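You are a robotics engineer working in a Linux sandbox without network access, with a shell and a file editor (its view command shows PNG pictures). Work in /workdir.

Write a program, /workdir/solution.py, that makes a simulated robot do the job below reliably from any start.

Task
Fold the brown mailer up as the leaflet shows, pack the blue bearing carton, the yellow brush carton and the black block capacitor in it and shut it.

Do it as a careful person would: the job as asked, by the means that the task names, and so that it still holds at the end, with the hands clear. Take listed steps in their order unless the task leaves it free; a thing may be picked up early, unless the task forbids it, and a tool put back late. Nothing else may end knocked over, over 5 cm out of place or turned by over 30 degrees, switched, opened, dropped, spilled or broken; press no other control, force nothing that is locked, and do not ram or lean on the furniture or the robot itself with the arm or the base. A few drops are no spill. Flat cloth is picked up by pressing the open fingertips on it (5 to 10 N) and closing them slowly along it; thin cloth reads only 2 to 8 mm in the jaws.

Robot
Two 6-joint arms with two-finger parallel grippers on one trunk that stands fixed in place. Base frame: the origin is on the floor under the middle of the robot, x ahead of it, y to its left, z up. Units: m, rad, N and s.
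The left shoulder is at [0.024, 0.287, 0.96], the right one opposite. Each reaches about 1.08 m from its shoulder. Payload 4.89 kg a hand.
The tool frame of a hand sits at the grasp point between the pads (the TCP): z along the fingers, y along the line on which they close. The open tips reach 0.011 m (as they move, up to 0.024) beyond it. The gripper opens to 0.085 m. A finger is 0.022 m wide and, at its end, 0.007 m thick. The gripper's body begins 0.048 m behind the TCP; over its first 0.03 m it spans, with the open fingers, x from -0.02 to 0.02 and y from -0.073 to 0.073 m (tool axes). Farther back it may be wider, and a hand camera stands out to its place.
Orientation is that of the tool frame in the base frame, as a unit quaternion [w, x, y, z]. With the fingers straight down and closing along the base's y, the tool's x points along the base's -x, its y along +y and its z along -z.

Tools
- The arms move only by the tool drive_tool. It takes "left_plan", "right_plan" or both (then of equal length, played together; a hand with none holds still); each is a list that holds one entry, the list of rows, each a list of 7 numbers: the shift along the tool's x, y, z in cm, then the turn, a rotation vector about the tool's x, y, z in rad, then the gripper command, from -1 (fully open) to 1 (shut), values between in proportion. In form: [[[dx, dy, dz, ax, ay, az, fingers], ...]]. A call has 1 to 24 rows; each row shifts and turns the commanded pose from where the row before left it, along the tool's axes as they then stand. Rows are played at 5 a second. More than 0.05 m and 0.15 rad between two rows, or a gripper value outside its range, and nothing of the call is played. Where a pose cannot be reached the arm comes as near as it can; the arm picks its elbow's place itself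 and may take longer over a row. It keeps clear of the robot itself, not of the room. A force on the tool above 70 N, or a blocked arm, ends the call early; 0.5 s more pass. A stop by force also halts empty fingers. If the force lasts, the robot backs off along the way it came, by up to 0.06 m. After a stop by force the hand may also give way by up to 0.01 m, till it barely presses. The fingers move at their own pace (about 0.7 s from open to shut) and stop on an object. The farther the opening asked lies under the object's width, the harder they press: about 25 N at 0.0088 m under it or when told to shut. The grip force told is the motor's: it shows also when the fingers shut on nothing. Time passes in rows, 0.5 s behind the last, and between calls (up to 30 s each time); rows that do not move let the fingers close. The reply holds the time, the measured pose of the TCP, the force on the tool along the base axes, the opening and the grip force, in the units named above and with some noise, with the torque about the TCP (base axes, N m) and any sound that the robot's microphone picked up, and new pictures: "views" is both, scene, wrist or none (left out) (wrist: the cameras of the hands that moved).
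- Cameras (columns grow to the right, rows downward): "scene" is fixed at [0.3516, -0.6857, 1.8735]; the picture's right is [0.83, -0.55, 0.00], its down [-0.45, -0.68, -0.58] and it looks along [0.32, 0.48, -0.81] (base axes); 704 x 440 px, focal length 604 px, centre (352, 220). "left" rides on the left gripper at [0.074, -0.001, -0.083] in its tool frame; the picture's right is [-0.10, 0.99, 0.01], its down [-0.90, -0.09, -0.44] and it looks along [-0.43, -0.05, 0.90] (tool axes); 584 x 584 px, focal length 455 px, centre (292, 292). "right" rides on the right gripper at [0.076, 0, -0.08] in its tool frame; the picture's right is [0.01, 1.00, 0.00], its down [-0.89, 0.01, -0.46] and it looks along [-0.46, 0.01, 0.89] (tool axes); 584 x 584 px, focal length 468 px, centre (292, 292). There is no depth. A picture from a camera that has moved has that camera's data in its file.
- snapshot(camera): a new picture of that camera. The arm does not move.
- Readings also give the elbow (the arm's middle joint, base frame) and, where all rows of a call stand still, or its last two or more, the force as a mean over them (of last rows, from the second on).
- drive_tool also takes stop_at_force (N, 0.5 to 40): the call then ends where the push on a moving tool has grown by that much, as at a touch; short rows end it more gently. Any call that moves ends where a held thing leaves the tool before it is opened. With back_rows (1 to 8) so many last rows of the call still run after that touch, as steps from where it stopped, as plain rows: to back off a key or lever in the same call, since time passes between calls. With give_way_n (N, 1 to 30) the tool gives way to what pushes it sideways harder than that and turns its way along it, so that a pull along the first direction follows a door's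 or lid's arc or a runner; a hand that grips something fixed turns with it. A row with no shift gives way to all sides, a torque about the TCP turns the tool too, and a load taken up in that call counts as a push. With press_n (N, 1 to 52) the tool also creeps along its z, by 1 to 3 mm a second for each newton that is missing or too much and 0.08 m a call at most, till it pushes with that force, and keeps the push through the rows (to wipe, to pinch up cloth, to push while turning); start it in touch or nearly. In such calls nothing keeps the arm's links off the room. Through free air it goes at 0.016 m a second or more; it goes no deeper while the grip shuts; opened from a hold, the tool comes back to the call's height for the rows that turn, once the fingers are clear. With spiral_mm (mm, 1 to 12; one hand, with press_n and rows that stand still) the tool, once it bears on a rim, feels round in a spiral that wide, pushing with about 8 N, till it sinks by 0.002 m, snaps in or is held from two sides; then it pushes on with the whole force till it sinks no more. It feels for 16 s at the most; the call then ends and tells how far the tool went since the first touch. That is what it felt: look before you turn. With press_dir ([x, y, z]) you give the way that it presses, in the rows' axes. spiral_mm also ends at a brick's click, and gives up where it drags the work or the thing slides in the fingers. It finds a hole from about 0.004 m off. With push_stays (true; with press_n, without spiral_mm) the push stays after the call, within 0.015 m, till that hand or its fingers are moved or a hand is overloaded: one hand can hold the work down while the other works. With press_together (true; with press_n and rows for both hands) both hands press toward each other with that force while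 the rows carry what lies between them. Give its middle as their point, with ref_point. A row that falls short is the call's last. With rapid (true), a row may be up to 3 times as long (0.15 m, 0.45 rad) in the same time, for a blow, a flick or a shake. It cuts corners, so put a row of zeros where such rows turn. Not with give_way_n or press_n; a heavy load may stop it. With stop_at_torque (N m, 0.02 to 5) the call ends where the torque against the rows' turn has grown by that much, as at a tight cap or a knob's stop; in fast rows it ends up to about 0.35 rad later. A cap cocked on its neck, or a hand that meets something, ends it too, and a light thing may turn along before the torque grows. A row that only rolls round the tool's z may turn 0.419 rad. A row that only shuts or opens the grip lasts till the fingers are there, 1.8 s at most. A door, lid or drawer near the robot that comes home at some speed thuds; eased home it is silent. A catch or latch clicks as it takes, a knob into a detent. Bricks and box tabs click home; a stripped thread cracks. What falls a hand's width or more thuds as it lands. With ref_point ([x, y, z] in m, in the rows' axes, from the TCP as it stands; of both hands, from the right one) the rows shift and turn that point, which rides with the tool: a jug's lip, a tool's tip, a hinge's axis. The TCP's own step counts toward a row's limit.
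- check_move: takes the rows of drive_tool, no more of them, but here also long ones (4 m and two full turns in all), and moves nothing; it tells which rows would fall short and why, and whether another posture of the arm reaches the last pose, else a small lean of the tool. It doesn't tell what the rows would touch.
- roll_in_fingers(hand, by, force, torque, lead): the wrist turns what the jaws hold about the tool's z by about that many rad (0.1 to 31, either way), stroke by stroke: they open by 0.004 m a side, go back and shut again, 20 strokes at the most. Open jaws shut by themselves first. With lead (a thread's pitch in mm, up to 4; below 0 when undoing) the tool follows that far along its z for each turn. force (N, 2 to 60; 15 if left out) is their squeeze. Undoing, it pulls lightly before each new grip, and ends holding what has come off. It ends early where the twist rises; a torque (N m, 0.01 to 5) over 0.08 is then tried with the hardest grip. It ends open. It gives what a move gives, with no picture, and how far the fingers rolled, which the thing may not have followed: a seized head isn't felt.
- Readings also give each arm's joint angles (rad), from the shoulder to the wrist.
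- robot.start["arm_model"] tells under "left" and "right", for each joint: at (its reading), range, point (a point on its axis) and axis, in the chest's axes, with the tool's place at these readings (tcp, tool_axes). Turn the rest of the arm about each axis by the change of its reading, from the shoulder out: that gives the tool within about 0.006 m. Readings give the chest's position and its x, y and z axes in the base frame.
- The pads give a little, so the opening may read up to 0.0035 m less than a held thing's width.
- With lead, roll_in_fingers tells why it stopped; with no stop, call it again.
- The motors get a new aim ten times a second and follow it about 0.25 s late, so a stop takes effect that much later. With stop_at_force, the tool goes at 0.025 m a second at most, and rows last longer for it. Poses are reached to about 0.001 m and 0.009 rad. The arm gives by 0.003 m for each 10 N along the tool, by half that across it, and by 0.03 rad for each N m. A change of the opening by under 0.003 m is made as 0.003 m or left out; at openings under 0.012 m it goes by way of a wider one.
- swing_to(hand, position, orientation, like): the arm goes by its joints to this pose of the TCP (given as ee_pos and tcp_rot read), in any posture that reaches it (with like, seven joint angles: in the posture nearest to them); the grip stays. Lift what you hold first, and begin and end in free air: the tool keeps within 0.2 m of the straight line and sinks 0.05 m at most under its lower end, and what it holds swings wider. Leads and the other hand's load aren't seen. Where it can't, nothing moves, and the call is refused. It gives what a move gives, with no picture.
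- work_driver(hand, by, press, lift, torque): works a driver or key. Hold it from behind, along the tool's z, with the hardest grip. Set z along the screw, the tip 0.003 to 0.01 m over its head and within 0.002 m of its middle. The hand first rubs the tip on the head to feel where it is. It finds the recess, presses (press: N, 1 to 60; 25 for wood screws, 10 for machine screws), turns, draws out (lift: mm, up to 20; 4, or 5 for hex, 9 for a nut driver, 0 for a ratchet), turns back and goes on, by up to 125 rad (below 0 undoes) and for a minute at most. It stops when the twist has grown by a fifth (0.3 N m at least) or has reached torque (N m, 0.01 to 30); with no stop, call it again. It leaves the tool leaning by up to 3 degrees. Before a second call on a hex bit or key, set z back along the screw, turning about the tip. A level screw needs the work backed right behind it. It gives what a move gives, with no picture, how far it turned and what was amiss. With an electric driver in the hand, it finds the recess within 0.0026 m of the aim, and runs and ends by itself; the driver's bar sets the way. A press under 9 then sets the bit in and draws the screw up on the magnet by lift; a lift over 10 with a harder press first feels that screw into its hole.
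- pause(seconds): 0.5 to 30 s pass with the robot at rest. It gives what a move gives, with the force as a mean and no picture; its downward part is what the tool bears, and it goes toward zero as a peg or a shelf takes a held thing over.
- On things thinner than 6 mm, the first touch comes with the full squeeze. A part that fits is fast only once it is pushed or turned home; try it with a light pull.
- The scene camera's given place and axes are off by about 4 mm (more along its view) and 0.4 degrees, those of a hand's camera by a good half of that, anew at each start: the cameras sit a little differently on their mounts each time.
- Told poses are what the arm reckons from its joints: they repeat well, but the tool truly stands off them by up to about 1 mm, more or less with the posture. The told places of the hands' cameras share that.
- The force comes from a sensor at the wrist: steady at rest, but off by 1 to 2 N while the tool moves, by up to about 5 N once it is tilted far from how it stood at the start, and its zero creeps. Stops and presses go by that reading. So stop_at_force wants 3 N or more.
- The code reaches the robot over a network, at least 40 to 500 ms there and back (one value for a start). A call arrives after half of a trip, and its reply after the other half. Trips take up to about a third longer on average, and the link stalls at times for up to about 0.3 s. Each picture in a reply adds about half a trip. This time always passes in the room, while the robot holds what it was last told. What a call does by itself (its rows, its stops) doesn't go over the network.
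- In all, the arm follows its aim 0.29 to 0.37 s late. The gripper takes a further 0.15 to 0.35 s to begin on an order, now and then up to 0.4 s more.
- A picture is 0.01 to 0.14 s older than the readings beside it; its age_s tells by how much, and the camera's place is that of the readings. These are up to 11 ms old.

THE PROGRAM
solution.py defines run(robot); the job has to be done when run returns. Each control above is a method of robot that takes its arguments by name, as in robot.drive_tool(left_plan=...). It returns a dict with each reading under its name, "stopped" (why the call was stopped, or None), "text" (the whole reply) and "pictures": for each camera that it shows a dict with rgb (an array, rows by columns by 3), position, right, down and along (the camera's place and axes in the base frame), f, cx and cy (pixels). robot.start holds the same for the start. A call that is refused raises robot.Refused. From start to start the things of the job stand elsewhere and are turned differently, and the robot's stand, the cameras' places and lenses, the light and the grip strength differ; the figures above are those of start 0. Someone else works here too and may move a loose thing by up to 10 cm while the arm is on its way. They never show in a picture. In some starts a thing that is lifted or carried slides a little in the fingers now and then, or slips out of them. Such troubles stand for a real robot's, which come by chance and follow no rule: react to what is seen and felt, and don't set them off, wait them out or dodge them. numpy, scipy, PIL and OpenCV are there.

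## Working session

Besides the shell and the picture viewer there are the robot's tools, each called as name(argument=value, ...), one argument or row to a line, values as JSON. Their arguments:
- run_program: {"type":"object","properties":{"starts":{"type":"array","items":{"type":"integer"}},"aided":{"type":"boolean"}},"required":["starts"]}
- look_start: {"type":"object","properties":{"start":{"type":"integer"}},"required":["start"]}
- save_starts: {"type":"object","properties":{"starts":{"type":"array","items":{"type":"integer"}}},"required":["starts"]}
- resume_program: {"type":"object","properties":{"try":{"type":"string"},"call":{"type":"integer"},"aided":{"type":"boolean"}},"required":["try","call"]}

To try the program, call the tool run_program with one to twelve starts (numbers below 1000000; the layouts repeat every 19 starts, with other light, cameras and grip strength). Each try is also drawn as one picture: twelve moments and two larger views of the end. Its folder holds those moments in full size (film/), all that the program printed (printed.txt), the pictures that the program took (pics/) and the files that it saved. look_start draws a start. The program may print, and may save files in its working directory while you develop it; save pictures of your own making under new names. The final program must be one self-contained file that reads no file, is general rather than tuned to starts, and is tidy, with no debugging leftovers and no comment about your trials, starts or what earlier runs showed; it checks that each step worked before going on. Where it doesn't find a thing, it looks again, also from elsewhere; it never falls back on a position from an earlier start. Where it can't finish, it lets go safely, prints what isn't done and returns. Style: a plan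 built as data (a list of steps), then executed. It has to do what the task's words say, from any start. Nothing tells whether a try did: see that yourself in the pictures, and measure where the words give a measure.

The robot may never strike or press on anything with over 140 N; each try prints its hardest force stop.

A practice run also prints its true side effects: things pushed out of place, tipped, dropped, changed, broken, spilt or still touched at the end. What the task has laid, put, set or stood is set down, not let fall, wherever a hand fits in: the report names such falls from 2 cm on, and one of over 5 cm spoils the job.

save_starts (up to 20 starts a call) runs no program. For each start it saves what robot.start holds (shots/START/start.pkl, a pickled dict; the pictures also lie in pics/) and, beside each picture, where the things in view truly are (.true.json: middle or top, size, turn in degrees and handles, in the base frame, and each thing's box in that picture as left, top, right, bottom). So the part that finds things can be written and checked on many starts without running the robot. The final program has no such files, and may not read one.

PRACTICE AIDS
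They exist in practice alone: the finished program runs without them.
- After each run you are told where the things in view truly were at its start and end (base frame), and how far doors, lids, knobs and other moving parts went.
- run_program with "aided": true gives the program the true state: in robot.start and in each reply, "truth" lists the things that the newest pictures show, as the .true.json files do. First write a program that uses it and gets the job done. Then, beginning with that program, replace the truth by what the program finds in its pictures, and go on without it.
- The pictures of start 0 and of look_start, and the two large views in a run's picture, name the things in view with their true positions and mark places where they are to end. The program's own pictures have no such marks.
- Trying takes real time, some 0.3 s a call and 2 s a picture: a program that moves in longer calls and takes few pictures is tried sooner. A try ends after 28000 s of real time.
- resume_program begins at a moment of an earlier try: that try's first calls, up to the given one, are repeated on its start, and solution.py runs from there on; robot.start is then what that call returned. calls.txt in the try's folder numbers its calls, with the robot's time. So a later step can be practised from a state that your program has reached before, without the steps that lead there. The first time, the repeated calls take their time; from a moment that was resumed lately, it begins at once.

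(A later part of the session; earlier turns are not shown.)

```bash
cd /workdir && cat dev/p5.py
```

```text
# ---------------------------------------------------------------- moves that several steps share

WORK_AREA = shift(750, 0, 730)    # the middle of the space in which the blank is searched for
NEAREST = 612                     # closer than this, a hand on the front wall meets the trunk
LOOKOUT = (-15, 145, 195), (12, 8, 60), OPEN
HIGH_LOOKOUT = (-15, 115, 250), (6, 5, 70), OPEN
ROOM_FOR_FLAP = 275               # from the board to the mailer's middle, with the right flap spread out
ROOM_FOR_WING = 155               # the same once the right wall stands
WELL_SEEN = 130                   # points of the outline that must be found


def station(job, back, left, yaw=0):
    """A place for the mailer, measured from the table's front edge and from the board."""
    frame = job.table @ standing(back, left, 0, yaw)
    frame[0, 3] = max(frame[0, 3], NEAREST)
    return frame


def carry(job, goal):
    """Slide the mailer over the table; both hands go with it."""
    motion = goal @ inv(job.mailer.frame)
    job.mailer = job.mailer._replace(frame=goal)
    job.move({hand: [moved(hand.aim, motion)] for hand in job.hands}, step=10, twist=.05)


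def locate(job, *hands, measure=()):
    """Update the mailer's place, and measure the named folds, from the scene camera and these hands'."""
    for elsewhere in ((0, 0, 0), (-15, -15, 35), (15, 35, 0)):
        if any(elsewhere):
            job.move({hand: [hand.by(*elsewhere)] for hand in hands})
        views = job.look(*hands)
        mailer = track(views, job.mailer, measure, job.holds_mailer)
        if agreement(views, mailer) >= WELL_SEEN:
            job.mailer = mailer
            return
    raise Trouble('the mailer cannot be seen')


def inspect(hand, *measure, lookout=LOOKOUT):
    """Draw a free hand back and look at the mailer from there."""
    hand.move(hand.at(*lookout))
    locate(hand.job, hand, measure=measure)


def press_down(job, spots, depth):
    """Press fingertips on flat card, by aiming this much deeper than its face."""
    job.move({hand: [hand.above(40, *spot), hand.above(7, *spot)] for hand, spot in spots.items()}, step=30)
    pressed = {}
    for hand, spot in spots.items():
        frame, width = hand.above(CARD - depth, *spot)
        pressed[hand] = [Pose(shift(*-.12 * depth * hand.outward(frame[:3, 3]), 0) @ frame, width)]
    job.move(pressed, step=4)


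def ease_off(hand, height):
    hand.move(hand.by(0, 0, height, hand.aim.width and min(OPEN, hand.aim.width + 6)), step=4)


def draw_back(hand):
    hand.move(Pose(hand.aim.frame @ shift(0, 0, -90), hand.aim.width), step=10)


def front_wall(job, fold, pitch=0):
    """A frame on the front crease with z up the wall, for the base pitched about its back crease."""
    return (job.mailer.frame @ shift(WALL_CREASE, 0, CORE) @ turn(0, pitch, 0)
            @ shift(-2 * WALL_CREASE, 0, 0) @ turn(0, fold - 90, 0))


def astride_front(hand, fold, height, width, out=66, lean=8):
    return hand.at((0, out, height), (0, lean, 90), width, frame=front_wall(hand.job, fold))


def swing(hand, stops, **options):
    """Take the gripped front wall through these pairs of its own fold and the base's pitch."""
    job = hand.job
    grasp = inv(front_wall(job, *hand.swung)) @ hand.aim.frame
    hand.swung = stops[-1]
    job.mailer = job.mailer.folded({'front': stops[-1][0]})
    hand.move(*(Pose(front_wall(job, *stop) @ grasp, 0) for stop in stops), **options)


def close_on_front(hand, fold, **options):
    hand.move(Pose(hand.aim.frame @ shift(0, 0, finger_reach(hand.aim.width) - finger_reach(0)), 0), **options)
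    hand.swung = fold, 0
    hand.job.mailer = hand.job.mailer.folded({'front': fold})
    hand.holds = 'mailer' if 1.5 < hand.width < 5 else None


def let_go_of_front(hand, *way):
    hand.holds = None
    hand.jaws(30)
    hand.move(*(hand.by(*step) for step in way or ((0, 6, 40), (-10, 30, 70))), step=15)


# ---------------------------------------------------------------- getting the arms to the table

# Joint angles that raise the forearm behind the shoulder, then bring the elbow forward between shoulder and mast.
BACKHANDED_REST = -165, -85, 0, 70, 165, -90, 15
SHOULDER_TURN = ((-25, -33, 0, 151, 126, 90, 0), (-15, -45, 0, 152, 125, 90, 0), (-15, -75, 0, 152, 115, 90, 0),
                 (-15, -75, 0, 120, 162, 90, 0), (-15, -70, 0, 90, 135, 90, 0), (-15, -50, 0, 50, 100, 75, 0),
                 (-15, -28, 0, 28, 90, 60, 0), (-15, -28, 0, 28, 90, -60, 0), (-60, -28, 0, 28, 95, -70, 0),
                 (-105, -28, 0, 28, 100, -80, 0), (-150, -28, 0, 28, 105, -90, 0), (-158, -56, 0, 49, 135, -90, 7),
                 BACKHANDED_REST)


def thread_elbow(hand):
    """With the arm folded, feel the elbow's way round the inner side of the shoulder; tell whether it got by."""
    def folded(lift, swivel=None, bend=157):
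        swivel = np.interp(lift, (-6, -4, -2, 0, 4), (-40, -37, -27, -10, 12)) if swivel is None else swivel
        return Pose(hand.posed((swivel, lift, 0, bend, bend + lift, 90, 0)), OPEN)

    hand.move(folded(-22, hand.joints[0], 150), folded(-22, bend=150), folded(-9), step=15)
    try:
        for lift in np.arange(-9, 3, .15):
            hand.move(folded(lift))
    except Blocked:
        hand.move(folded(-22, bend=150), step=15)
        return False
    hand.move(folded(10), folded(15, 15, 100), step=15)
    return True


def bring_elbows_forward(job):
    """An arm that is drawn far back has something standing beside it, which its elbow has to get past."""
    for hand in job.hands:
        if hand.joints[1] < -15 and not thread_elbow(hand):
            for joints in SHOULDER_TURN:
                hand.swing(joints)
            job.lead, job.aid = hand.other, hand
    return not job.lead.backhanded


# ---------------------------------------------------------------- finding the work

def find_blank(job):
    if job.mailer:
        job.move({hand: [Pose(shift(40, 50 * hand.side, 30) @ hand.aim.frame, OPEN)] for hand in job.hands})
    views = job.look(*job.hands)
    roughly = search(views, Mailer(WORK_AREA, FLAT), 320, 48, 10)
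    job.mailer = refine(views, roughly, height_doubt=30, calibrate=True)
    for view in views:
        learn_tints(view, job.mailer)
    return agreement(views, job.mailer) >= 2 * WELL_SEEN


def feel_table(job):
    left, right = job.hands
    spot = (55, 0), (10, 0, 0), 0
    right.move(right.at((-60, 260, 250), (0, 0, 0), OPEN, frame=shift(*job.mailer.frame[:3, 3])), step=20)
    left.move(left.above(100, *spot), left.above(18, *spot))
    touched = left.move(left.above(-12, *spot), step=1, touch=4)
    error = left.frame[2, 3] - left.above(CARD, *spot).frame[2, 3]
    job.mailer = job.mailer.moved(0, 0, error, 0)
    left.move(left.by(0, 0, 60))
    return touched


def survey(job):
    """See the blank from four places, which also tells how the cameras truly sit; then map the table."""
    left, right = job.hands
    centre = shift(*job.mailer.frame[:3, 3])
    rounds = []
    for u, outs, z, lean in ((30, (130, 170), 180, (5, 0, 80)), (-85, (110, 200), 260, (0, 0, 0))):
        job.move({hand: [hand.at((u, out, z), lean, OPEN, frame=centre)] for hand, out in zip(job.hands, outs)})
        rounds.append(job.look(left, right))
    views = sum(rounds, [])
    job.mailer = refine(views, track(rounds[-1], job.mailer), calibrate=True)
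    for view in rounds[-1]:
        learn_tints(view, job.mailer)
    edge = find_table_edge(rounds[-1][1:], job.mailer)
    board = None if edge is None else find_board_edge(rounds[-1][2], job.mailer, edge)
    if board is None or min(agreement([view], job.mailer) for seen in rounds for view in seen[1:]) < WELL_SEEN / 2:
        return False
    job.table = edge @ shift(0, board, 0)
    return True


# ---------------------------------------------------------------- front and back walls

def slide_to_edge(job):
    """Slide the blank until its front wall sticks out over the table's edge; one hand stays on it."""
    lead, aid = job.lead, job.aid
    spots = {aid: ((8, 15), (10, 0, 0), 70), lead: ((8, 160), (10, 8, 45), 0)}
    job.move({hand: [hand.above(90, *spot)] for hand, spot in spots.items()}, step=25)
    locate(job, *job.hands)
    press_down(job, spots, 6)
    carry(job, station(job, 62, ROOM_FOR_FLAP))
    ease_off(lead, 20)
    inspect(lead)
    place = inv(job.table) @ job.mailer.frame
    return 25 < apply(place, (0, 66 * lead.side, 0))[0] < 80 and place[1, 3] > ROOM_FOR_FLAP - 20


def grip_front_wall(job):
    hand = job.lead
    aside = astride_front(hand, 25, 90, 80, out=150)
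    hand.move(Pose(shift(0, 0, 80) @ aside.frame, 80), astride_front(hand, 25, 82, 80))
    hand.move(astride_front(hand, 25, 45, 80), step=8)
    close_on_front(hand, 25, step=6)
    return bool(hand.holds)


def fold_back_wall(job):
    """With the lid held down, swing the base up and over, which sets the back wall's crease."""
    lead, aid = job.lead, job.aid
    ease_off(aid, 30)
    aid.move(aid.at((110, 130, 170), *LOOKOUT[1:]))
    far = norm((station(job, -15, ROOM_FOR_FLAP - 15)[:3, 3] - lead.shoulder)[:2])
    carry(job, station(job, -15, ROOM_FOR_FLAP - 15, lead.side * np.interp(far, (720, 800), (10, 24))))
    locate(job, aid)
    press_down(job, {aid: ((222, 45), (8, 20, 45), 0)}, 9)
    swing(lead, [(max(0, 25 - pitch), pitch) for pitch in range(3, 124, 3)])
    job.wait(8)
    swing(lead, [(0, pitch) for pitch in range(116, 67, -4)])
    ease_off(aid, 20)
    aid.move(aid.at((200, 100, 130), (8, 15, 30)), aid.at((120, 230, 170), (15, 0, 10)),
             aid.at((-20, 230, 170), (15, 0, 10)))
    swing(lead, [(68 - pitch, pitch) for pitch in range(64, -1, -4)] + [(80, 0)])
    job.mailer = job.mailer.folded({'back': 62})
    aid.move(aid.at(*LOOKOUT))
    carry(job, station(job, 75, ROOM_FOR_FLAP, 22 if aid.backhanded else 0))
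    inspect(aid, 'back')
    return job.mailer.folds['back'] > 50


def fold_front_wall(job):
    swing(job.lead, [(fold, 0) for fold in range(84, 117, 4)])
    job.wait(6)
    swing(job.lead, [(fold, 0) for fold in range(110, 89, -5)])
    inspect(job.aid)
    return job.lead.grips_something


def take_front_wall(job, side):
    """This hand grips the upright front wall, and the other one, if it held it, lets go."""
    hand = job.hand(side)
    if hand.holds:
        return True
    if not hand.other.holds:
        inspect(hand)
    hand.move(astride_front(hand, 90, 115, 30, out=82), astride_front(hand, 90, 85, 30, out=72))
    hand.move(astride_front(hand, 90, 45, 30), step=10)
    close_on_front(hand, 90)
    idle = hand.other if hand.holds else hand
    if idle is hand or idle.holds:
        let_go_of_front(idle)
    inspect(idle)
    return bool(hand.holds)


def shift_tray(job, side, left):
    """This hand, which holds the tray, slides it to this distance from the board."""
    carry(job, station(job, 80, left))
    expected = job.mailer.frame
    inspect(job.hand(side).other)
    return distance(job.mailer.frame, expected) < 12


# ---------------------------------------------------------------- ears and side walls

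def fold_back_ear(job, side):
    hand, ear = job.hand(side), f'{side} back ear'
    slope = job.mailer.folds['back']

    def at(ahead, out, spin, up_wall, lift=0):
        u, z = up_wall * cos(slope) - ahead * sin(slope), up_wall * sin(slope) + ahead * cos(slope)
        return hand.at((WALL_CREASE + u, EAR_CREASE + out, z + lift), (slope - 48, 10, spin), 0, (0, 0, -8))

    sweep = [(3, 40, 22, 30), (13, 32, 10, 28), (21, 21, 0, 21), (31, 14, 0, 15), (35, 7, 0, 11), (34, -2, 0, 9),
             (30, -8, 0, 9)]
    hand.jaws(0)
    hand.move(at(20, 62, 30, 31, 55), at(0, 62, 30, 31), step=25)
    hand.move(at(-9, 49, 30, 34), at(-7, 44, 30, 33), step=4)
    hand.move(*(at(*stop) for stop in sweep), step=6)
    job.wait(2)
    hand.move(*(at(*stop) for stop in sweep[-2:2:-1]), at(33, 30, 0, 25), at(45, 34, 0, 25, 55), step=10)
    job.mailer = job.mailer.folded({ear: 75})
    inspect(hand, ear)
    return job.mailer.folds[ear] > 55


def fold_front_ear(job, side):
    """Overfold the ear till it stays square, since its lower edge would otherwise pin the side flap down."""
    hand, ear = job.hand(side), f'{side} front ear'

    def at(fold, lift=0):
        along = np.interp(fold, (0, 60, 110, 140, 160), (34, 28, 25, 27, 24))
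        behind = CORE + FINGER_HALF_WIDTH * abs(cos(fold)) + 13 * abs(sin(fold))
        u, out = along * sin(fold) - behind * cos(fold), along * cos(fold) + behind * sin(fold)
        return hand.at((u - WALL_CREASE, EAR_CREASE + out, 42 + lift), (0, 10, 0), 0, (0, 0, -8))

    hand.jaws(0)
    hand.move(at(-12, 55), at(-12), step=20)
    hand.move(*map(at, range(0, 161, 10)))
    job.wait(4)
    hand.move(*map(at, range(145, 60, -15)), at(60, 60))
    job.mailer = job.mailer.folded({ear: 85})
    inspect(hand, ear)
    return job.mailer.folds[ear] > 65


def lift_side_flap(job, side):
    """Tip the tray to get a finger under the side flap, and bend the flap up until it stays off the table."""
    hand, flap = job.hand(side), f'{side} outer'
    from_front, from_end = ((40, 0, 90), -TIP_THICKNESS, 124, 25), ((0, 38, 0), TIP_THICKNESS, 135, 35)
    lean, upper_tip, entry, tipped = from_end if hand.backhanded else from_front

    def at(u, out, z):
        return hand.at((u, SIDE_CREASE + out, z), lean, 0, (0, upper_tip, 0))

    def beside(away, z):
        return at(-22 - away * sin(lean[2]), entry + away * cos(lean[2]), z)

    def under(fold):
        return at(-22, 125 * cos(fold) + 11.8 * sin(fold), CORE + 125 * sin(fold) - 18 * cos(fold))

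    def on_front_wall(lift):
        return hand.at((-WALL_CREASE, 72, CORE + HEIGHT + lift), (0, 8, 50))

    hand.jaws(0)
    hand.move(hand.at((-50, 200, 110), np.multiply(lean, .7)), beside(48, 40))
    swing(hand.other, [(90, pitch) for pitch in range(5, tipped + 1, 5)], step=6)
    hand.move(beside(33, 15), beside(0, 15), step=8)
    swing(hand.other, [(90, pitch) for pitch in (*range(tipped - 5, 0, -5), -.5)], step=6)
    hand.move(*map(under, range(15, 96, 5)), step=6)
    job.wait(3)
    hand.move(*map(under, range(85, 24, -10)))
    job.mailer = job.mailer.folded({flap: 37})
    hand.move(beside(55, 38), beside(58, 110), hand.at((-75, 150, 130), (lean[0] / 2, 0, 70)), on_front_wall(30))
    hand.move(on_front_wall(-1), on_front_wall(10), step=5)    # sets the tray level, should it have tilted in the grip
    hand.move(on_front_wall(70))
    inspect(hand, flap)
    return job.mailer.folds[flap] > 30


def roll_side_wall(job, side):
    """Stand the flap up, roll its inner half over the ears and down, and pinch it until its tab clicks in."""
    hand = job.hand(side)
    clicks = job.clicks

    def inner_finger(out, z, width=62, lean=10):
        return hand.at((0, out, z), (0, lean, 0), width, (0, width / 2 + 3.5, -9.5))

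    def rolling(angle, radius):
        return inner_finger(SIDE_CREASE + radius * cos(angle) + 10.9 * sin(angle),
                            CORE + HEIGHT + radius * sin(angle) - 10.9 * cos(angle))
< truncated lines 349-446 >
...im.width), step=8)
            return True
        hand.jaws(loose)
    hand.move(at(150, loose), step=20)
    return False


def release(hand, width):
    hand.holds = None
    hand.jaws(width)
    hand.job.wait(.5)


def set_on_table(hand):
    hand.move(hand.by(0, 0, -60), step=3, touch=4)
    release(hand, hand.width + 14)
    draw_back(hand)


def set_in_tray(hand, block):
    """Lift the thing over the side wall and set it down where there is room: at an end, else in the middle."""
    job, pitch = hand.job, hand.pitch
    width, tight, offset = hand.width, hand.aim.width, np.clip(offset_in_jaws(hand, block), -14, 14)
    end = max((1, -1, 0), key=lambda slot: min([40, *(abs(slot * END_SLOT - v) for v in job.packed)]))
    toward = end or 1

    def level(out, z, opening=tight):
        return job.right.at((2 - offset, out, z), (pitch, 0, 0), opening)

    def inside(height, tilt, inset, opening=tight):
        """The thing's lower edge that faces the tray's middle is at this height over the floor."""
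        edge = toward * (36 - inset if end else -width / 2)
        frame = job.mailer.frame @ shift(2 - offset, edge, CARD + height) @ turn(end * tilt * END_TILT, 0, 0)
        pose = job.right.at((0, -toward * width / 2, GRIP_HEIGHT), (pitch, 0, 0), width, frame=frame)
        return pose._replace(width=opening)

    hand.move(level(175, 92), level(0, 92), step=20)
    hand.move(inside(50, .6, 4), step=12)
    if not hand.move(inside(15, 1, 0), step=5, touch=5):
        hand.move(inside(-2, 1, 0), step=2, touch=4)
    release(hand, width + 7)
    hand.move(inside(18, 1, 2, width + 7), inside(55, .6, 8, width + 7), level(0, 105, width + 7), step=10)


def lies_in_tray(hand, colour):
    """Look for the thing in the tray, and note where it lies."""
    job = hand.job
    floor = job.mailer.frame @ shift(0, 0, CARD)
    for place in ((25, 0, 130), (25, 30, 160), (25, -30, 160)):
        hand.move(hand.at(place, (0, 0, 0), OPEN))
        view = job.view(hand)
        for block in find_blocks(view, colour, floor, (-28, 28), (-78, 78)):
            v = apply(inv(floor), block.frame[:3, 3])[1]
            if colour_of(view, block) in (colour, None) and all(abs(v - other) > 20 for other in job.packed):
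                job.packed.append(v)
                return True
    return False


def pack(job, colour):
    """One hand fetches the thing; the other watches the tray, unless it has to keep off the board."""
    lead, aid = job.lead, job.aid
    if aid.backhanded:
        inspect(lead)
    aid.move(Pose(aid.posed(BACKHANDED_REST), OPEN) if aid.backhanded else aid.at(*LOOKOUT))
    block = hover_over(lead, colour)
    if not block or not pick(lead, block):
        return False
    way = [job.right.at((-15, out, 45), (lead.pitch, 0, 0), lead.aim.width) for out in (245, 220, 180)]
    if abs(lead.pitch) > MOST_PITCH:    # it has to be taken anew, from where the hand need not lean
        lead.move(*way[:2], step=20)
        set_on_table(lead)
        return False
    lead.move(*way, step=20)
    if not aid.backhanded:
        locate(job, aid)
        aid.move(aid.at((-60, 260, 200), (15, 0, 30), OPEN))
    try:
        set_in_tray(lead, block)
    except Slipped:
        draw_back(lead)
    packed = lies_in_tray(lead, colour)
    lead.move(lead.at((-10, 60, 170), (0, 0, 0), OPEN), lead.at((-10, 220, 220), (0, 0, 30), OPEN))
    return packed


# ---------------------------------------------------------------- shutting

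SHUT = 85    # the least that the cameras read for a lid that is down


def centre_tray(job):
    return job.aid.backhanded or shift_tray(job, 'aid', ROOM_FOR_WING + 30)


def stand_lid_up(job):
    """Draw the lid forward by its top edge; the back ears then hold it upright in the side walls."""
    hand = job.lead
    slope = job.mailer.folds['back']

    def behind_edge(fold, lift=0):
        return hand.at((WALL_CREASE + CORE + 214.5 * cos(fold), 58, CORE + 214.5 * sin(fold) + lift),
                       (10, 8, 90), 56, (0, -28, -17))

    hand.move(hand.at((0, 150, 225), (10, 8, 70), 56), behind_edge(80, 45), behind_edge(slope - 4, 40),
              behind_edge(slope - 4))
    hand.move(*map(behind_edge, np.linspace(slope, 95, 16)))
    hand.move(behind_edge(86), step=5)
    hand.move(behind_edge(86, 45))
    job.mailer = job.mailer.folded({'back': 90})
    inspect(hand, 'back', lookout=HIGH_LOOKOUT)
    return job.mailer.folds['back'] > 85


def fold_wing(job, side):
    hand = job.hand(side)
    wing = f'{hand.name} wing'

    def at(fold, along, lift=0):
        behind = CORE + FINGER_HALF_WIDTH * abs(cos(fold)) + 11 * abs(sin(fold))
        u, out = behind * cos(fold) - along * sin(fold), behind * sin(fold) + along * cos(fold)
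        lean = 25, np.interp(fold, (60, 130), (10, 22)), 0
        return hand.at((39.5 + u, WING_CREASE + out, 113 + lift), lean, 0, (0, 0, -6))

    hand.jaws(0)
    hand.move(hand.at((35, 160, 225), (15, 10, 45)), at(-12, 55, 50), at(-12, 52), step=25)
    hand.move(*(at(fold, np.interp(fold, (0, 60, 100, 160), (52, 42, 38, 42))) for fold in range(0, 161, 10)))
    job.wait(5)
    hand.move(*(at(fold, 38) for fold in range(150, 69, -15)), at(70, 42, 60), at(70, 42, 115))
    job.mailer = job.mailer.folded({wing: 90})
    inspect(hand, wing, lookout=HIGH_LOOKOUT)
    return job.mailer.folds[wing] > 80


def take_front_beside_wing(job):
    """The lead hand takes over the front wall, upright and inside of its folded wing."""
    lead, aid = job.lead, job.aid
    if aid.holds:
        let_go_of_front(aid)
    inspect(aid, lookout=HIGH_LOOKOUT)
    lead.move(lead.at((-70, 115, 230), (0, 0, 80), 30), lead.at((-70, 55, 150), (0, 0, 90), 30),
              astride_front(lead, 90, 115, 30, 55, 0), astride_front(lead, 90, 85, 30, 55, 0))
    lead.move(astride_front(lead, 90, 45, 30, 55, 0), step=10)
    close_on_front(lead, 90)
    if not lead.holds:
        let_go_of_front(lead, (0, 0, 40), (-40, 0, 60))
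    locate(job, aid)
    return bool(lead.holds)


def hold_side_wall(job):
    """The lead hand leaves the front wall, and the other one pins the tray down by its side wall."""
    lead, aid = job.lead, job.aid

    def on_rim(out, z):
        return aid.at((0, out, z), (0, 25, 90), 54, (-FINGER_HALF_WIDTH, 0, 0))

    if lead.holds:
        carry(job, aid.way_into_reach(on_rim(93, 63)) @ job.mailer.frame)
        let_go_of_front(lead, (0, 0, 40), (-40, 0, 60), (-40, 60, 110))
        lead.move(lead.at((-60, 115, 240), (0, 0, 80), 30), lead.at(*HIGH_LOOKOUT))
    aid.move(aid.at(*HIGH_LOOKOUT))
    locate(job, *job.hands)
    aid.move(aid.at((-10, 160, 240), (10, 10, 60), 54), aid.at((0, 150, 150), (5, 20, 80), 54),
             on_rim(110, 110), on_rim(92, 84))
    free = aid.reading('contact_force')[2]
    aid.move(on_rim(93, 63), step=3)
    return aid.reading('contact_force')[2] - free > 8


def on_tuck(lid, slant, along, off=0):
    """(u, z) of a point on the tuck flap, for the lid's and the flap's angles from upright."""
    return (np.array([WALL_CREASE - LID_DEPTH * sin(lid), CORE + HEIGHT + LID_DEPTH * cos(lid)])
            + along * np.array([-sin(slant), cos(slant)]) + off * np.array([cos(slant), sin(slant)]))


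def bend_tuck(job):
    """Grip the tuck flap and lean it forward, which starts its crease."""
    hand = job.lead

    def gripping(lid, slant, along, width=0):
        u, z = on_tuck(lid, slant, along)
        return hand.at((u, 10, z), (slant, 0, 90), width)

    hand.move(hand.at((40, 10, 240), (0, 0, 90), 40))
    hand.move(hand.at((40, 10, 188), (0, 0, 90), 40))
    hand.jaws(0)
    hand.move(*(gripping(min(5, slant / 4), slant, 36) for slant in range(5, 61, 5)))
    job.wait(2)
    hand.move(*(gripping(2, slant, 36) for slant in (50, 40, 32)))
    hand.jaws(40)
    hand.move(gripping(2, 32, 85, 40), gripping(2, 25, 105, 40))
    job.mailer = job.mailer.folded({'lid': 2, 'tuck': 27})
    inspect(hand, 'tuck', lookout=HIGH_LOOKOUT)
    return job.mailer.folds['tuck'] > 18


def crease_tuck(job):
    """Push the flap down by its edge, so that it stays bent but keeps the spring that holds the lid shut."""
    hand = job.lead
    start = job.mailer.folds['back'] - 90 + job.mailer.folds['lid'] + job.mailer.folds['tuck']

    def on_edge(lid, slant, lift=0):
        u, z = on_tuck(lid, slant, TUCK_DEPTH, CORE) + (14, lift) if slant < 90 else on_tuck(lid, slant, 50, CORE)
        return hand.at((u, 10, z), (0, 0, 0), 0, (-FINGER_HALF_WIDTH, 0, 0))

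    hand.jaws(0)
    hand.move(on_edge(2, start, 30), on_edge(2, start, 8))
    hand.move(*(on_edge(np.interp(slant, (start, start + 20), (2, 6)), slant) for slant in np.linspace(start, 125, 25)),
              *(on_edge(4, slant) for slant in range(115, 50, -10)), hand.at((10, 10, 200), (0, 0, 0)))
    job.mailer = job.mailer.folded({'lid': 3, 'tuck': 60})
    inspect(hand, 'tuck', lookout=HIGH_LOOKOUT)
    return job.mailer.folds['tuck'] > 48


def shut_lid(job):
    """Pinch flap and lid into a tent, turn it till the flap is behind the front wall, and press the lid home."""
    hand = job.lead

    def between(front, rear):
        (u, z), gap = (front + rear) / 2, rear - front
        return hand.at((u, 10, z), (bearing(gap), 0, 90), norm(gap))

    def on_lid(lid, back):
        return on_tuck(lid, lid, -back, CORE)

    def level(lid, slant, along, spare):
        front = on_tuck(lid, slant, along, CORE)
        return between(front, np.array([on_tuck(lid, 0, 0)[0] + spare, front[1]]))

    def tent(lid, tuck=125, back=34):
        return between(on_tuck(lid, lid + tuck, 40, CORE), on_lid(lid, back))

    def pushing(lid, lean, width):
        return between(on_lid(lid, 34) - width * np.array([cos(lean), sin(lean)]), on_lid(lid, 34))

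    hand.move(hand.at((20, 10, 220), (0, 0, 90), 50), level(4, 50, 50, 14))
    hand.move(level(5, 70, 44, 10), level(5, 90, 42, 8), level(7, 110, 42, 5), step=5)
    hand.move(tent(12, 114, 24), tent(18, 122, 30), tent(25), step=4)
    hand.move(*map(tent, range(28, 47, 3)), step=4)
    hand.move(*map(tent, range(49, 59, 3)), step=4)
    hand.move(pushing(63, 22, 42), pushing(70, 12, 44), pushing(78, 4, 44), pushing(86, -3, 42),
              pushing(94, -5, 40), step=3)
    hand.move(pushing(104, -5, 40), step=3)
    job.wait(10)
    hand.move(hand.by(0, 0, 40, 46), step=2)
    job.mailer = job.mailer.folded({'lid': 90, 'tuck': 90, 'left wing': 90, 'right wing': 90})
    inspect(hand, 'lid', 'tuck')
    return job.mailer.folds['lid'] > 65 and job.mailer.folds['lid'] + job.mailer.folds['tuck'] > 165


def press_lid_home(job):
    """Press the lid down by its front edge if it has sprung back."""
    hand = job.lead
    if job.mailer.folds['lid'] < SHUT:
        hand.move(*(hand.at((-15, 10, z), (0, 0, 90)) for z in (160, 105)))
        hand.move(hand.at((-15, 10, HEIGHT - 2), (0, 0, 90)), step=2)
        job.wait(15)
        ease_off(hand, 30)
        inspect(hand, 'lid')
    return job.mailer.folds['lid'] >= SHUT


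def clear_hands(job):
    ease_off(job.aid, 25)
    job.aid.move(job.aid.by(0, 20, 30), job.aid.at(*LOOKOUT))
    job.wait(5)
    locate(job, *job.hands, measure=('lid',))
    return job.mailer.folds['lid'] >= SHUT


# ---------------------------------------------------------------- the plan

# An action returns whether what it then saw and felt shows that it worked.
Step = namedtuple('Step', 'text action arguments tries')

PLAN = [
    Step('bring the elbows forward', bring_elbows_forward, (), 1),
    Step('find the flat mailer', find_blank, (), 3),
    Step('feel the height of the table', feel_table, (), 3),
    Step('survey the table', survey, (), 3),
    Step('slide the front wall over the edge', slide_to_edge, (), 4),
    Step('grip the front wall', grip_front_wall, (), 1),
    Step('fold up the back wall', fold_back_wall, (), 1),
    Step('fold up the front wall', fold_front_wall, (), 1),
    Step('have the mailer in the right hand', take_front_wall, ('right',), 3),
    Step('fold in the left back ear', fold_back_ear, ('left',), 3),
    Step('fold in the left front ear', fold_front_ear, ('left',), 3),
    Step('pass the mailer to the left hand', take_front_wall, ('left',), 3),
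    Step('fold in the right back ear', fold_back_ear, ('right',), 3),
    Step('fold in the right front ear', fold_front_ear, ('right',), 3),
    Step('lift the right side flap', lift_side_flap, ('right',), 3),
    Step('roll the right side wall in', roll_side_wall, ('right',), 1),
    Step('make room at the left', shift_tray, ('left', ROOM_FOR_WING), 2),
    Step('pass the mailer to the right hand', take_front_wall, ('right',), 3),
    Step('lift the left side flap', lift_side_flap, ('left',), 3),
    Step('roll the left side wall in', roll_side_wall, ('left',), 1),
    Step('make room beside the board', shift_tray, ('right', ROOM_FOR_FLAP), 2),
    Step('let the tray stand by itself', set_tray_free, ('right',), 1),
    Step('pack the yellow brush carton', pack, ('yellow',), 5),
    Step('pack the black block capacitor', pack, ('black',), 5),
    Step('pack the blue bearing carton', pack, ('blue',), 5),
    Step('take the tray by its front wall', take_front_wall, ('aid',), 3),
    Step('bring the tray between the hands', centre_tray, (), 2),
    Step('stand the lid up', stand_lid_up, (), 3),
    Step('fold in the first wing', fold_wing, ('lead',), 3),
    Step('take the tray in the other hand', take_front_beside_wing, (), 3),
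    Step('fold in the second wing', fold_wing, ('aid',), 3),
    Step('hold the tray by its side wall', hold_side_wall, (), 1),
    Step('bend the tuck flap', bend_tuck, (), 2),
    Step('crease the tuck flap', crease_tuck, (), 3),
    Step('shut the lid', shut_lid, (), 1),
    Step('press the lid home', press_lid_home, (), 2),
    Step('take the hands away', clear_hands, (), 1),
]


def perform(job, step):
    for _ in range(step.tries):
        try:
            if step.action(job, *step.arguments):
                return
        except Slipped:
            continue
    raise Trouble('its check failed')


def let_go(job):
    """Set down what is carried, open the hands and draw them back from the work."""
    for hand in job.hands:
        try:
            if hand.holds == 'thing':
                hand.move(hand.by(0, 0, -120), step=3, touch=5)
            hand.holds = None
            if hand.aim.width < OPEN:
                hand.jaws(np.clip(hand.width + 10, 45, OPEN))
                draw_back(hand)
        except (Trouble, Slipped, job.robot.Refused) as why:
            print(f'The {hand.name} hand could not draw back: {why}')


def run(robot):
    job = Job(robot)
    for number, step in enumerate(PLAN):
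        try:
            perform(job, step)
        except (Trouble, robot.Refused) as why:
            let_go(job)
            print(f'Stopped at "{step.text}": {why}.')
            print('Not done:', '; '.join(rest.text for rest in PLAN[number:]))
            return
    print('The mailer is folded, packed and shut.')
```

```bash
cd /workdir && sed -n 345,450p dev/p5.py
```

```text
    def rolling(angle, radius):
        return inner_finger(SIDE_CREASE + radius * cos(angle) + 10.9 * sin(angle),
                            CORE + HEIGHT + radius * sin(angle) - 10.9 * cos(angle))

    def astride(out, z, width):
        return hand.at((0, out, z), (0, 0, 0), width)

    hand.move(hand.at((-5, 235, 170), (5, 0, 10), 62), inner_finger(250, 125, lean=5), inner_finger(245, 85))
    hand.move(*(inner_finger(SIDE_CREASE + 147 * cos(fold) + 7, CORE + 147 * sin(fold) - 13)
                for fold in range(35, 91, 5)), step=15)
    hand.move(*map(rolling, range(100, 181, 10), np.linspace(63, 53, 9)))
    hand.move(inner_finger(45, 70), inner_finger(45, 55), inner_finger(50, 45, 54), step=5)
    hand.move(inner_finger(62, 40, 37, 8), astride(85, 20, 31), astride(85, 11, 31), step=4)
    hand.move(*(astride(100 - width / 2, 15.5 - width / 6, width) for width in np.repeat(range(27, 11, -3), 3)),
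              step=3)
    hand.move(astride(95, 13, 0))
    thickness = hand.width
    hand.jaws(20)
    hand.move(hand.by(0, 0, 80), step=10)
    hand.move(hand.at((0, 92, 90), (5, 0, 0)))
    hand.move(hand.at((0, 92, 67), (5, 0, 0)), step=3)
    hand.move(hand.by(0, 0, 50))
    job.mailer = job.mailer.folded({f'{side} {part}': 90
                                    for part in ('outer', 'rim', 'inner', 'front ear', 'back ear')})
    inspect(hand, f'{side} outer')
    return job.clicks > clicks and thickness < 11.5 and job.mailer.folds[f'{side} outer'] > 70


def set_tray_free(job, side):
    hand = job.hand(side)
    let_go_of_front(hand)
    inspect(hand, 'front')
    return job.mailer.folds['front'] > 80


# ---------------------------------------------------------------- packing
# The board lies on the right, so poses are given as for the right hand, whichever hand takes them up.

GRIP_HEIGHT = 6.5       # of the fingertips over a thing's underside
WRIST_REACH = 905       # from the shoulder; for things beyond it the hand leans outward
WRIST_TO_TIPS = 265
MOST_PITCH = 15         # of a hand that still fits between the tray's front and back walls
END_TILT = 22           # keeps the knuckles clear of the side wall at the tray's ends
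END_SLOT = 52           # |v| of a thing at one of the tray's ends
OVERVIEWS = (((0, 60, 260), (10, 0, 0)), ((190, 50, 260), (5, 0, 85)), ((110, -20, 250), (5, -10, 0)),
             ((110, -90, 280), (0, 0, 50)))


def over_block(hand, block, height, width):
    """The pose with the jaws across a block and the tips this far over its underside."""
    yaw = bearing(block.frame[:2, 0])
    yaw = (yaw + 35) % 90 - 35 if block.length - block.width < 5 else (yaw + 70) % 180 - 70
    away = block.frame[:2, 3] - hand.shoulder[:2]
    beyond = norm(away) - WRIST_REACH + (height + 45) ** 2 / 1600
    lean = np.degrees(np.arcsin(np.clip(beyond / WRIST_TO_TIPS, 0, .6)))
    outward = np.array([cos(bearing(away) - yaw), sin(bearing(away) - yaw)])
    favoured = outward * (4, 1)    # leaning along the block keeps both fingertips at one height
    along, across = lean * favoured / (favoured @ outward)
    pose = hand.at((0, 0, height + lean / 12), (along, -hand.side * across, 0), block.width,
                   frame=standing(*block.frame[:3, 3], yaw))
    return pose._replace(width=width)


def hover_over(hand, colour):
    """Find the thing and bring the hand over it; returns it as seen from there, or None if it has gone."""
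    job = hand.job
    for place, lean in OVERVIEWS:
        hand.move(job.right.at(place, lean, OPEN, frame=job.table))
        block = find_thing(job.view(hand), colour, job.table)
        if block:
            hand.move(over_block(hand, block, 200, OPEN), over_block(hand, block, 95, OPEN))
            view = job.view(hand)
            block = fit_block(view, block.frame, colour)
            return block if block.clarity > CLEAR / 2 and colour_of(view, block) in (colour, None) else None
    raise Trouble(f'the {colour} thing cannot be found')


def offset_in_jaws(hand, block):
    """How far the middle of the gripped block lies ahead of the fingertips; 0 where the view is too poor to tell."""
    tips = standing(*apply(hand.frame, (0, 0, finger_reach(hand.width))), bearing(hand.frame[:2, 1]) - 90)
    offset, _, clarity = fit_span(hand.job.view(hand), tips @ shift(0, 0, -GRIP_HEIGHT), block.length, block.width, 30)
    return offset if clarity > CLEAR / 2 and abs(hand.pitch) < MOST_PITCH else 0


def pick(hand, block):
    """Grip the block low by the middle of its long sides and lift it; tells whether that worked."""
    def at(height, width):
        return over_block(hand, block, height, width)

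    def squeezes(width):
        hand.move(at(GRIP_HEIGHT, width), step=4)
        hand.job.wait(.5)
        return hand.width > width + 3

    loose = block.width + 14
    hand.jaws(loose)
    hand.move(at(28, loose), step=20)
    if not hand.move(at(GRIP_HEIGHT, loose), step=3, touch=5):
        if any(squeezes(block.width - less) for less in (4.5, 8, 11.5)) and abs(offset_in_jaws(hand, block)) < 10:
            hand.holds = 'thing'
            hand.move(at(32, hand.aim.width), step=8)
            return True
        hand.jaws(loose)
    hand.move(at(150, loose), step=20)
    return False
```

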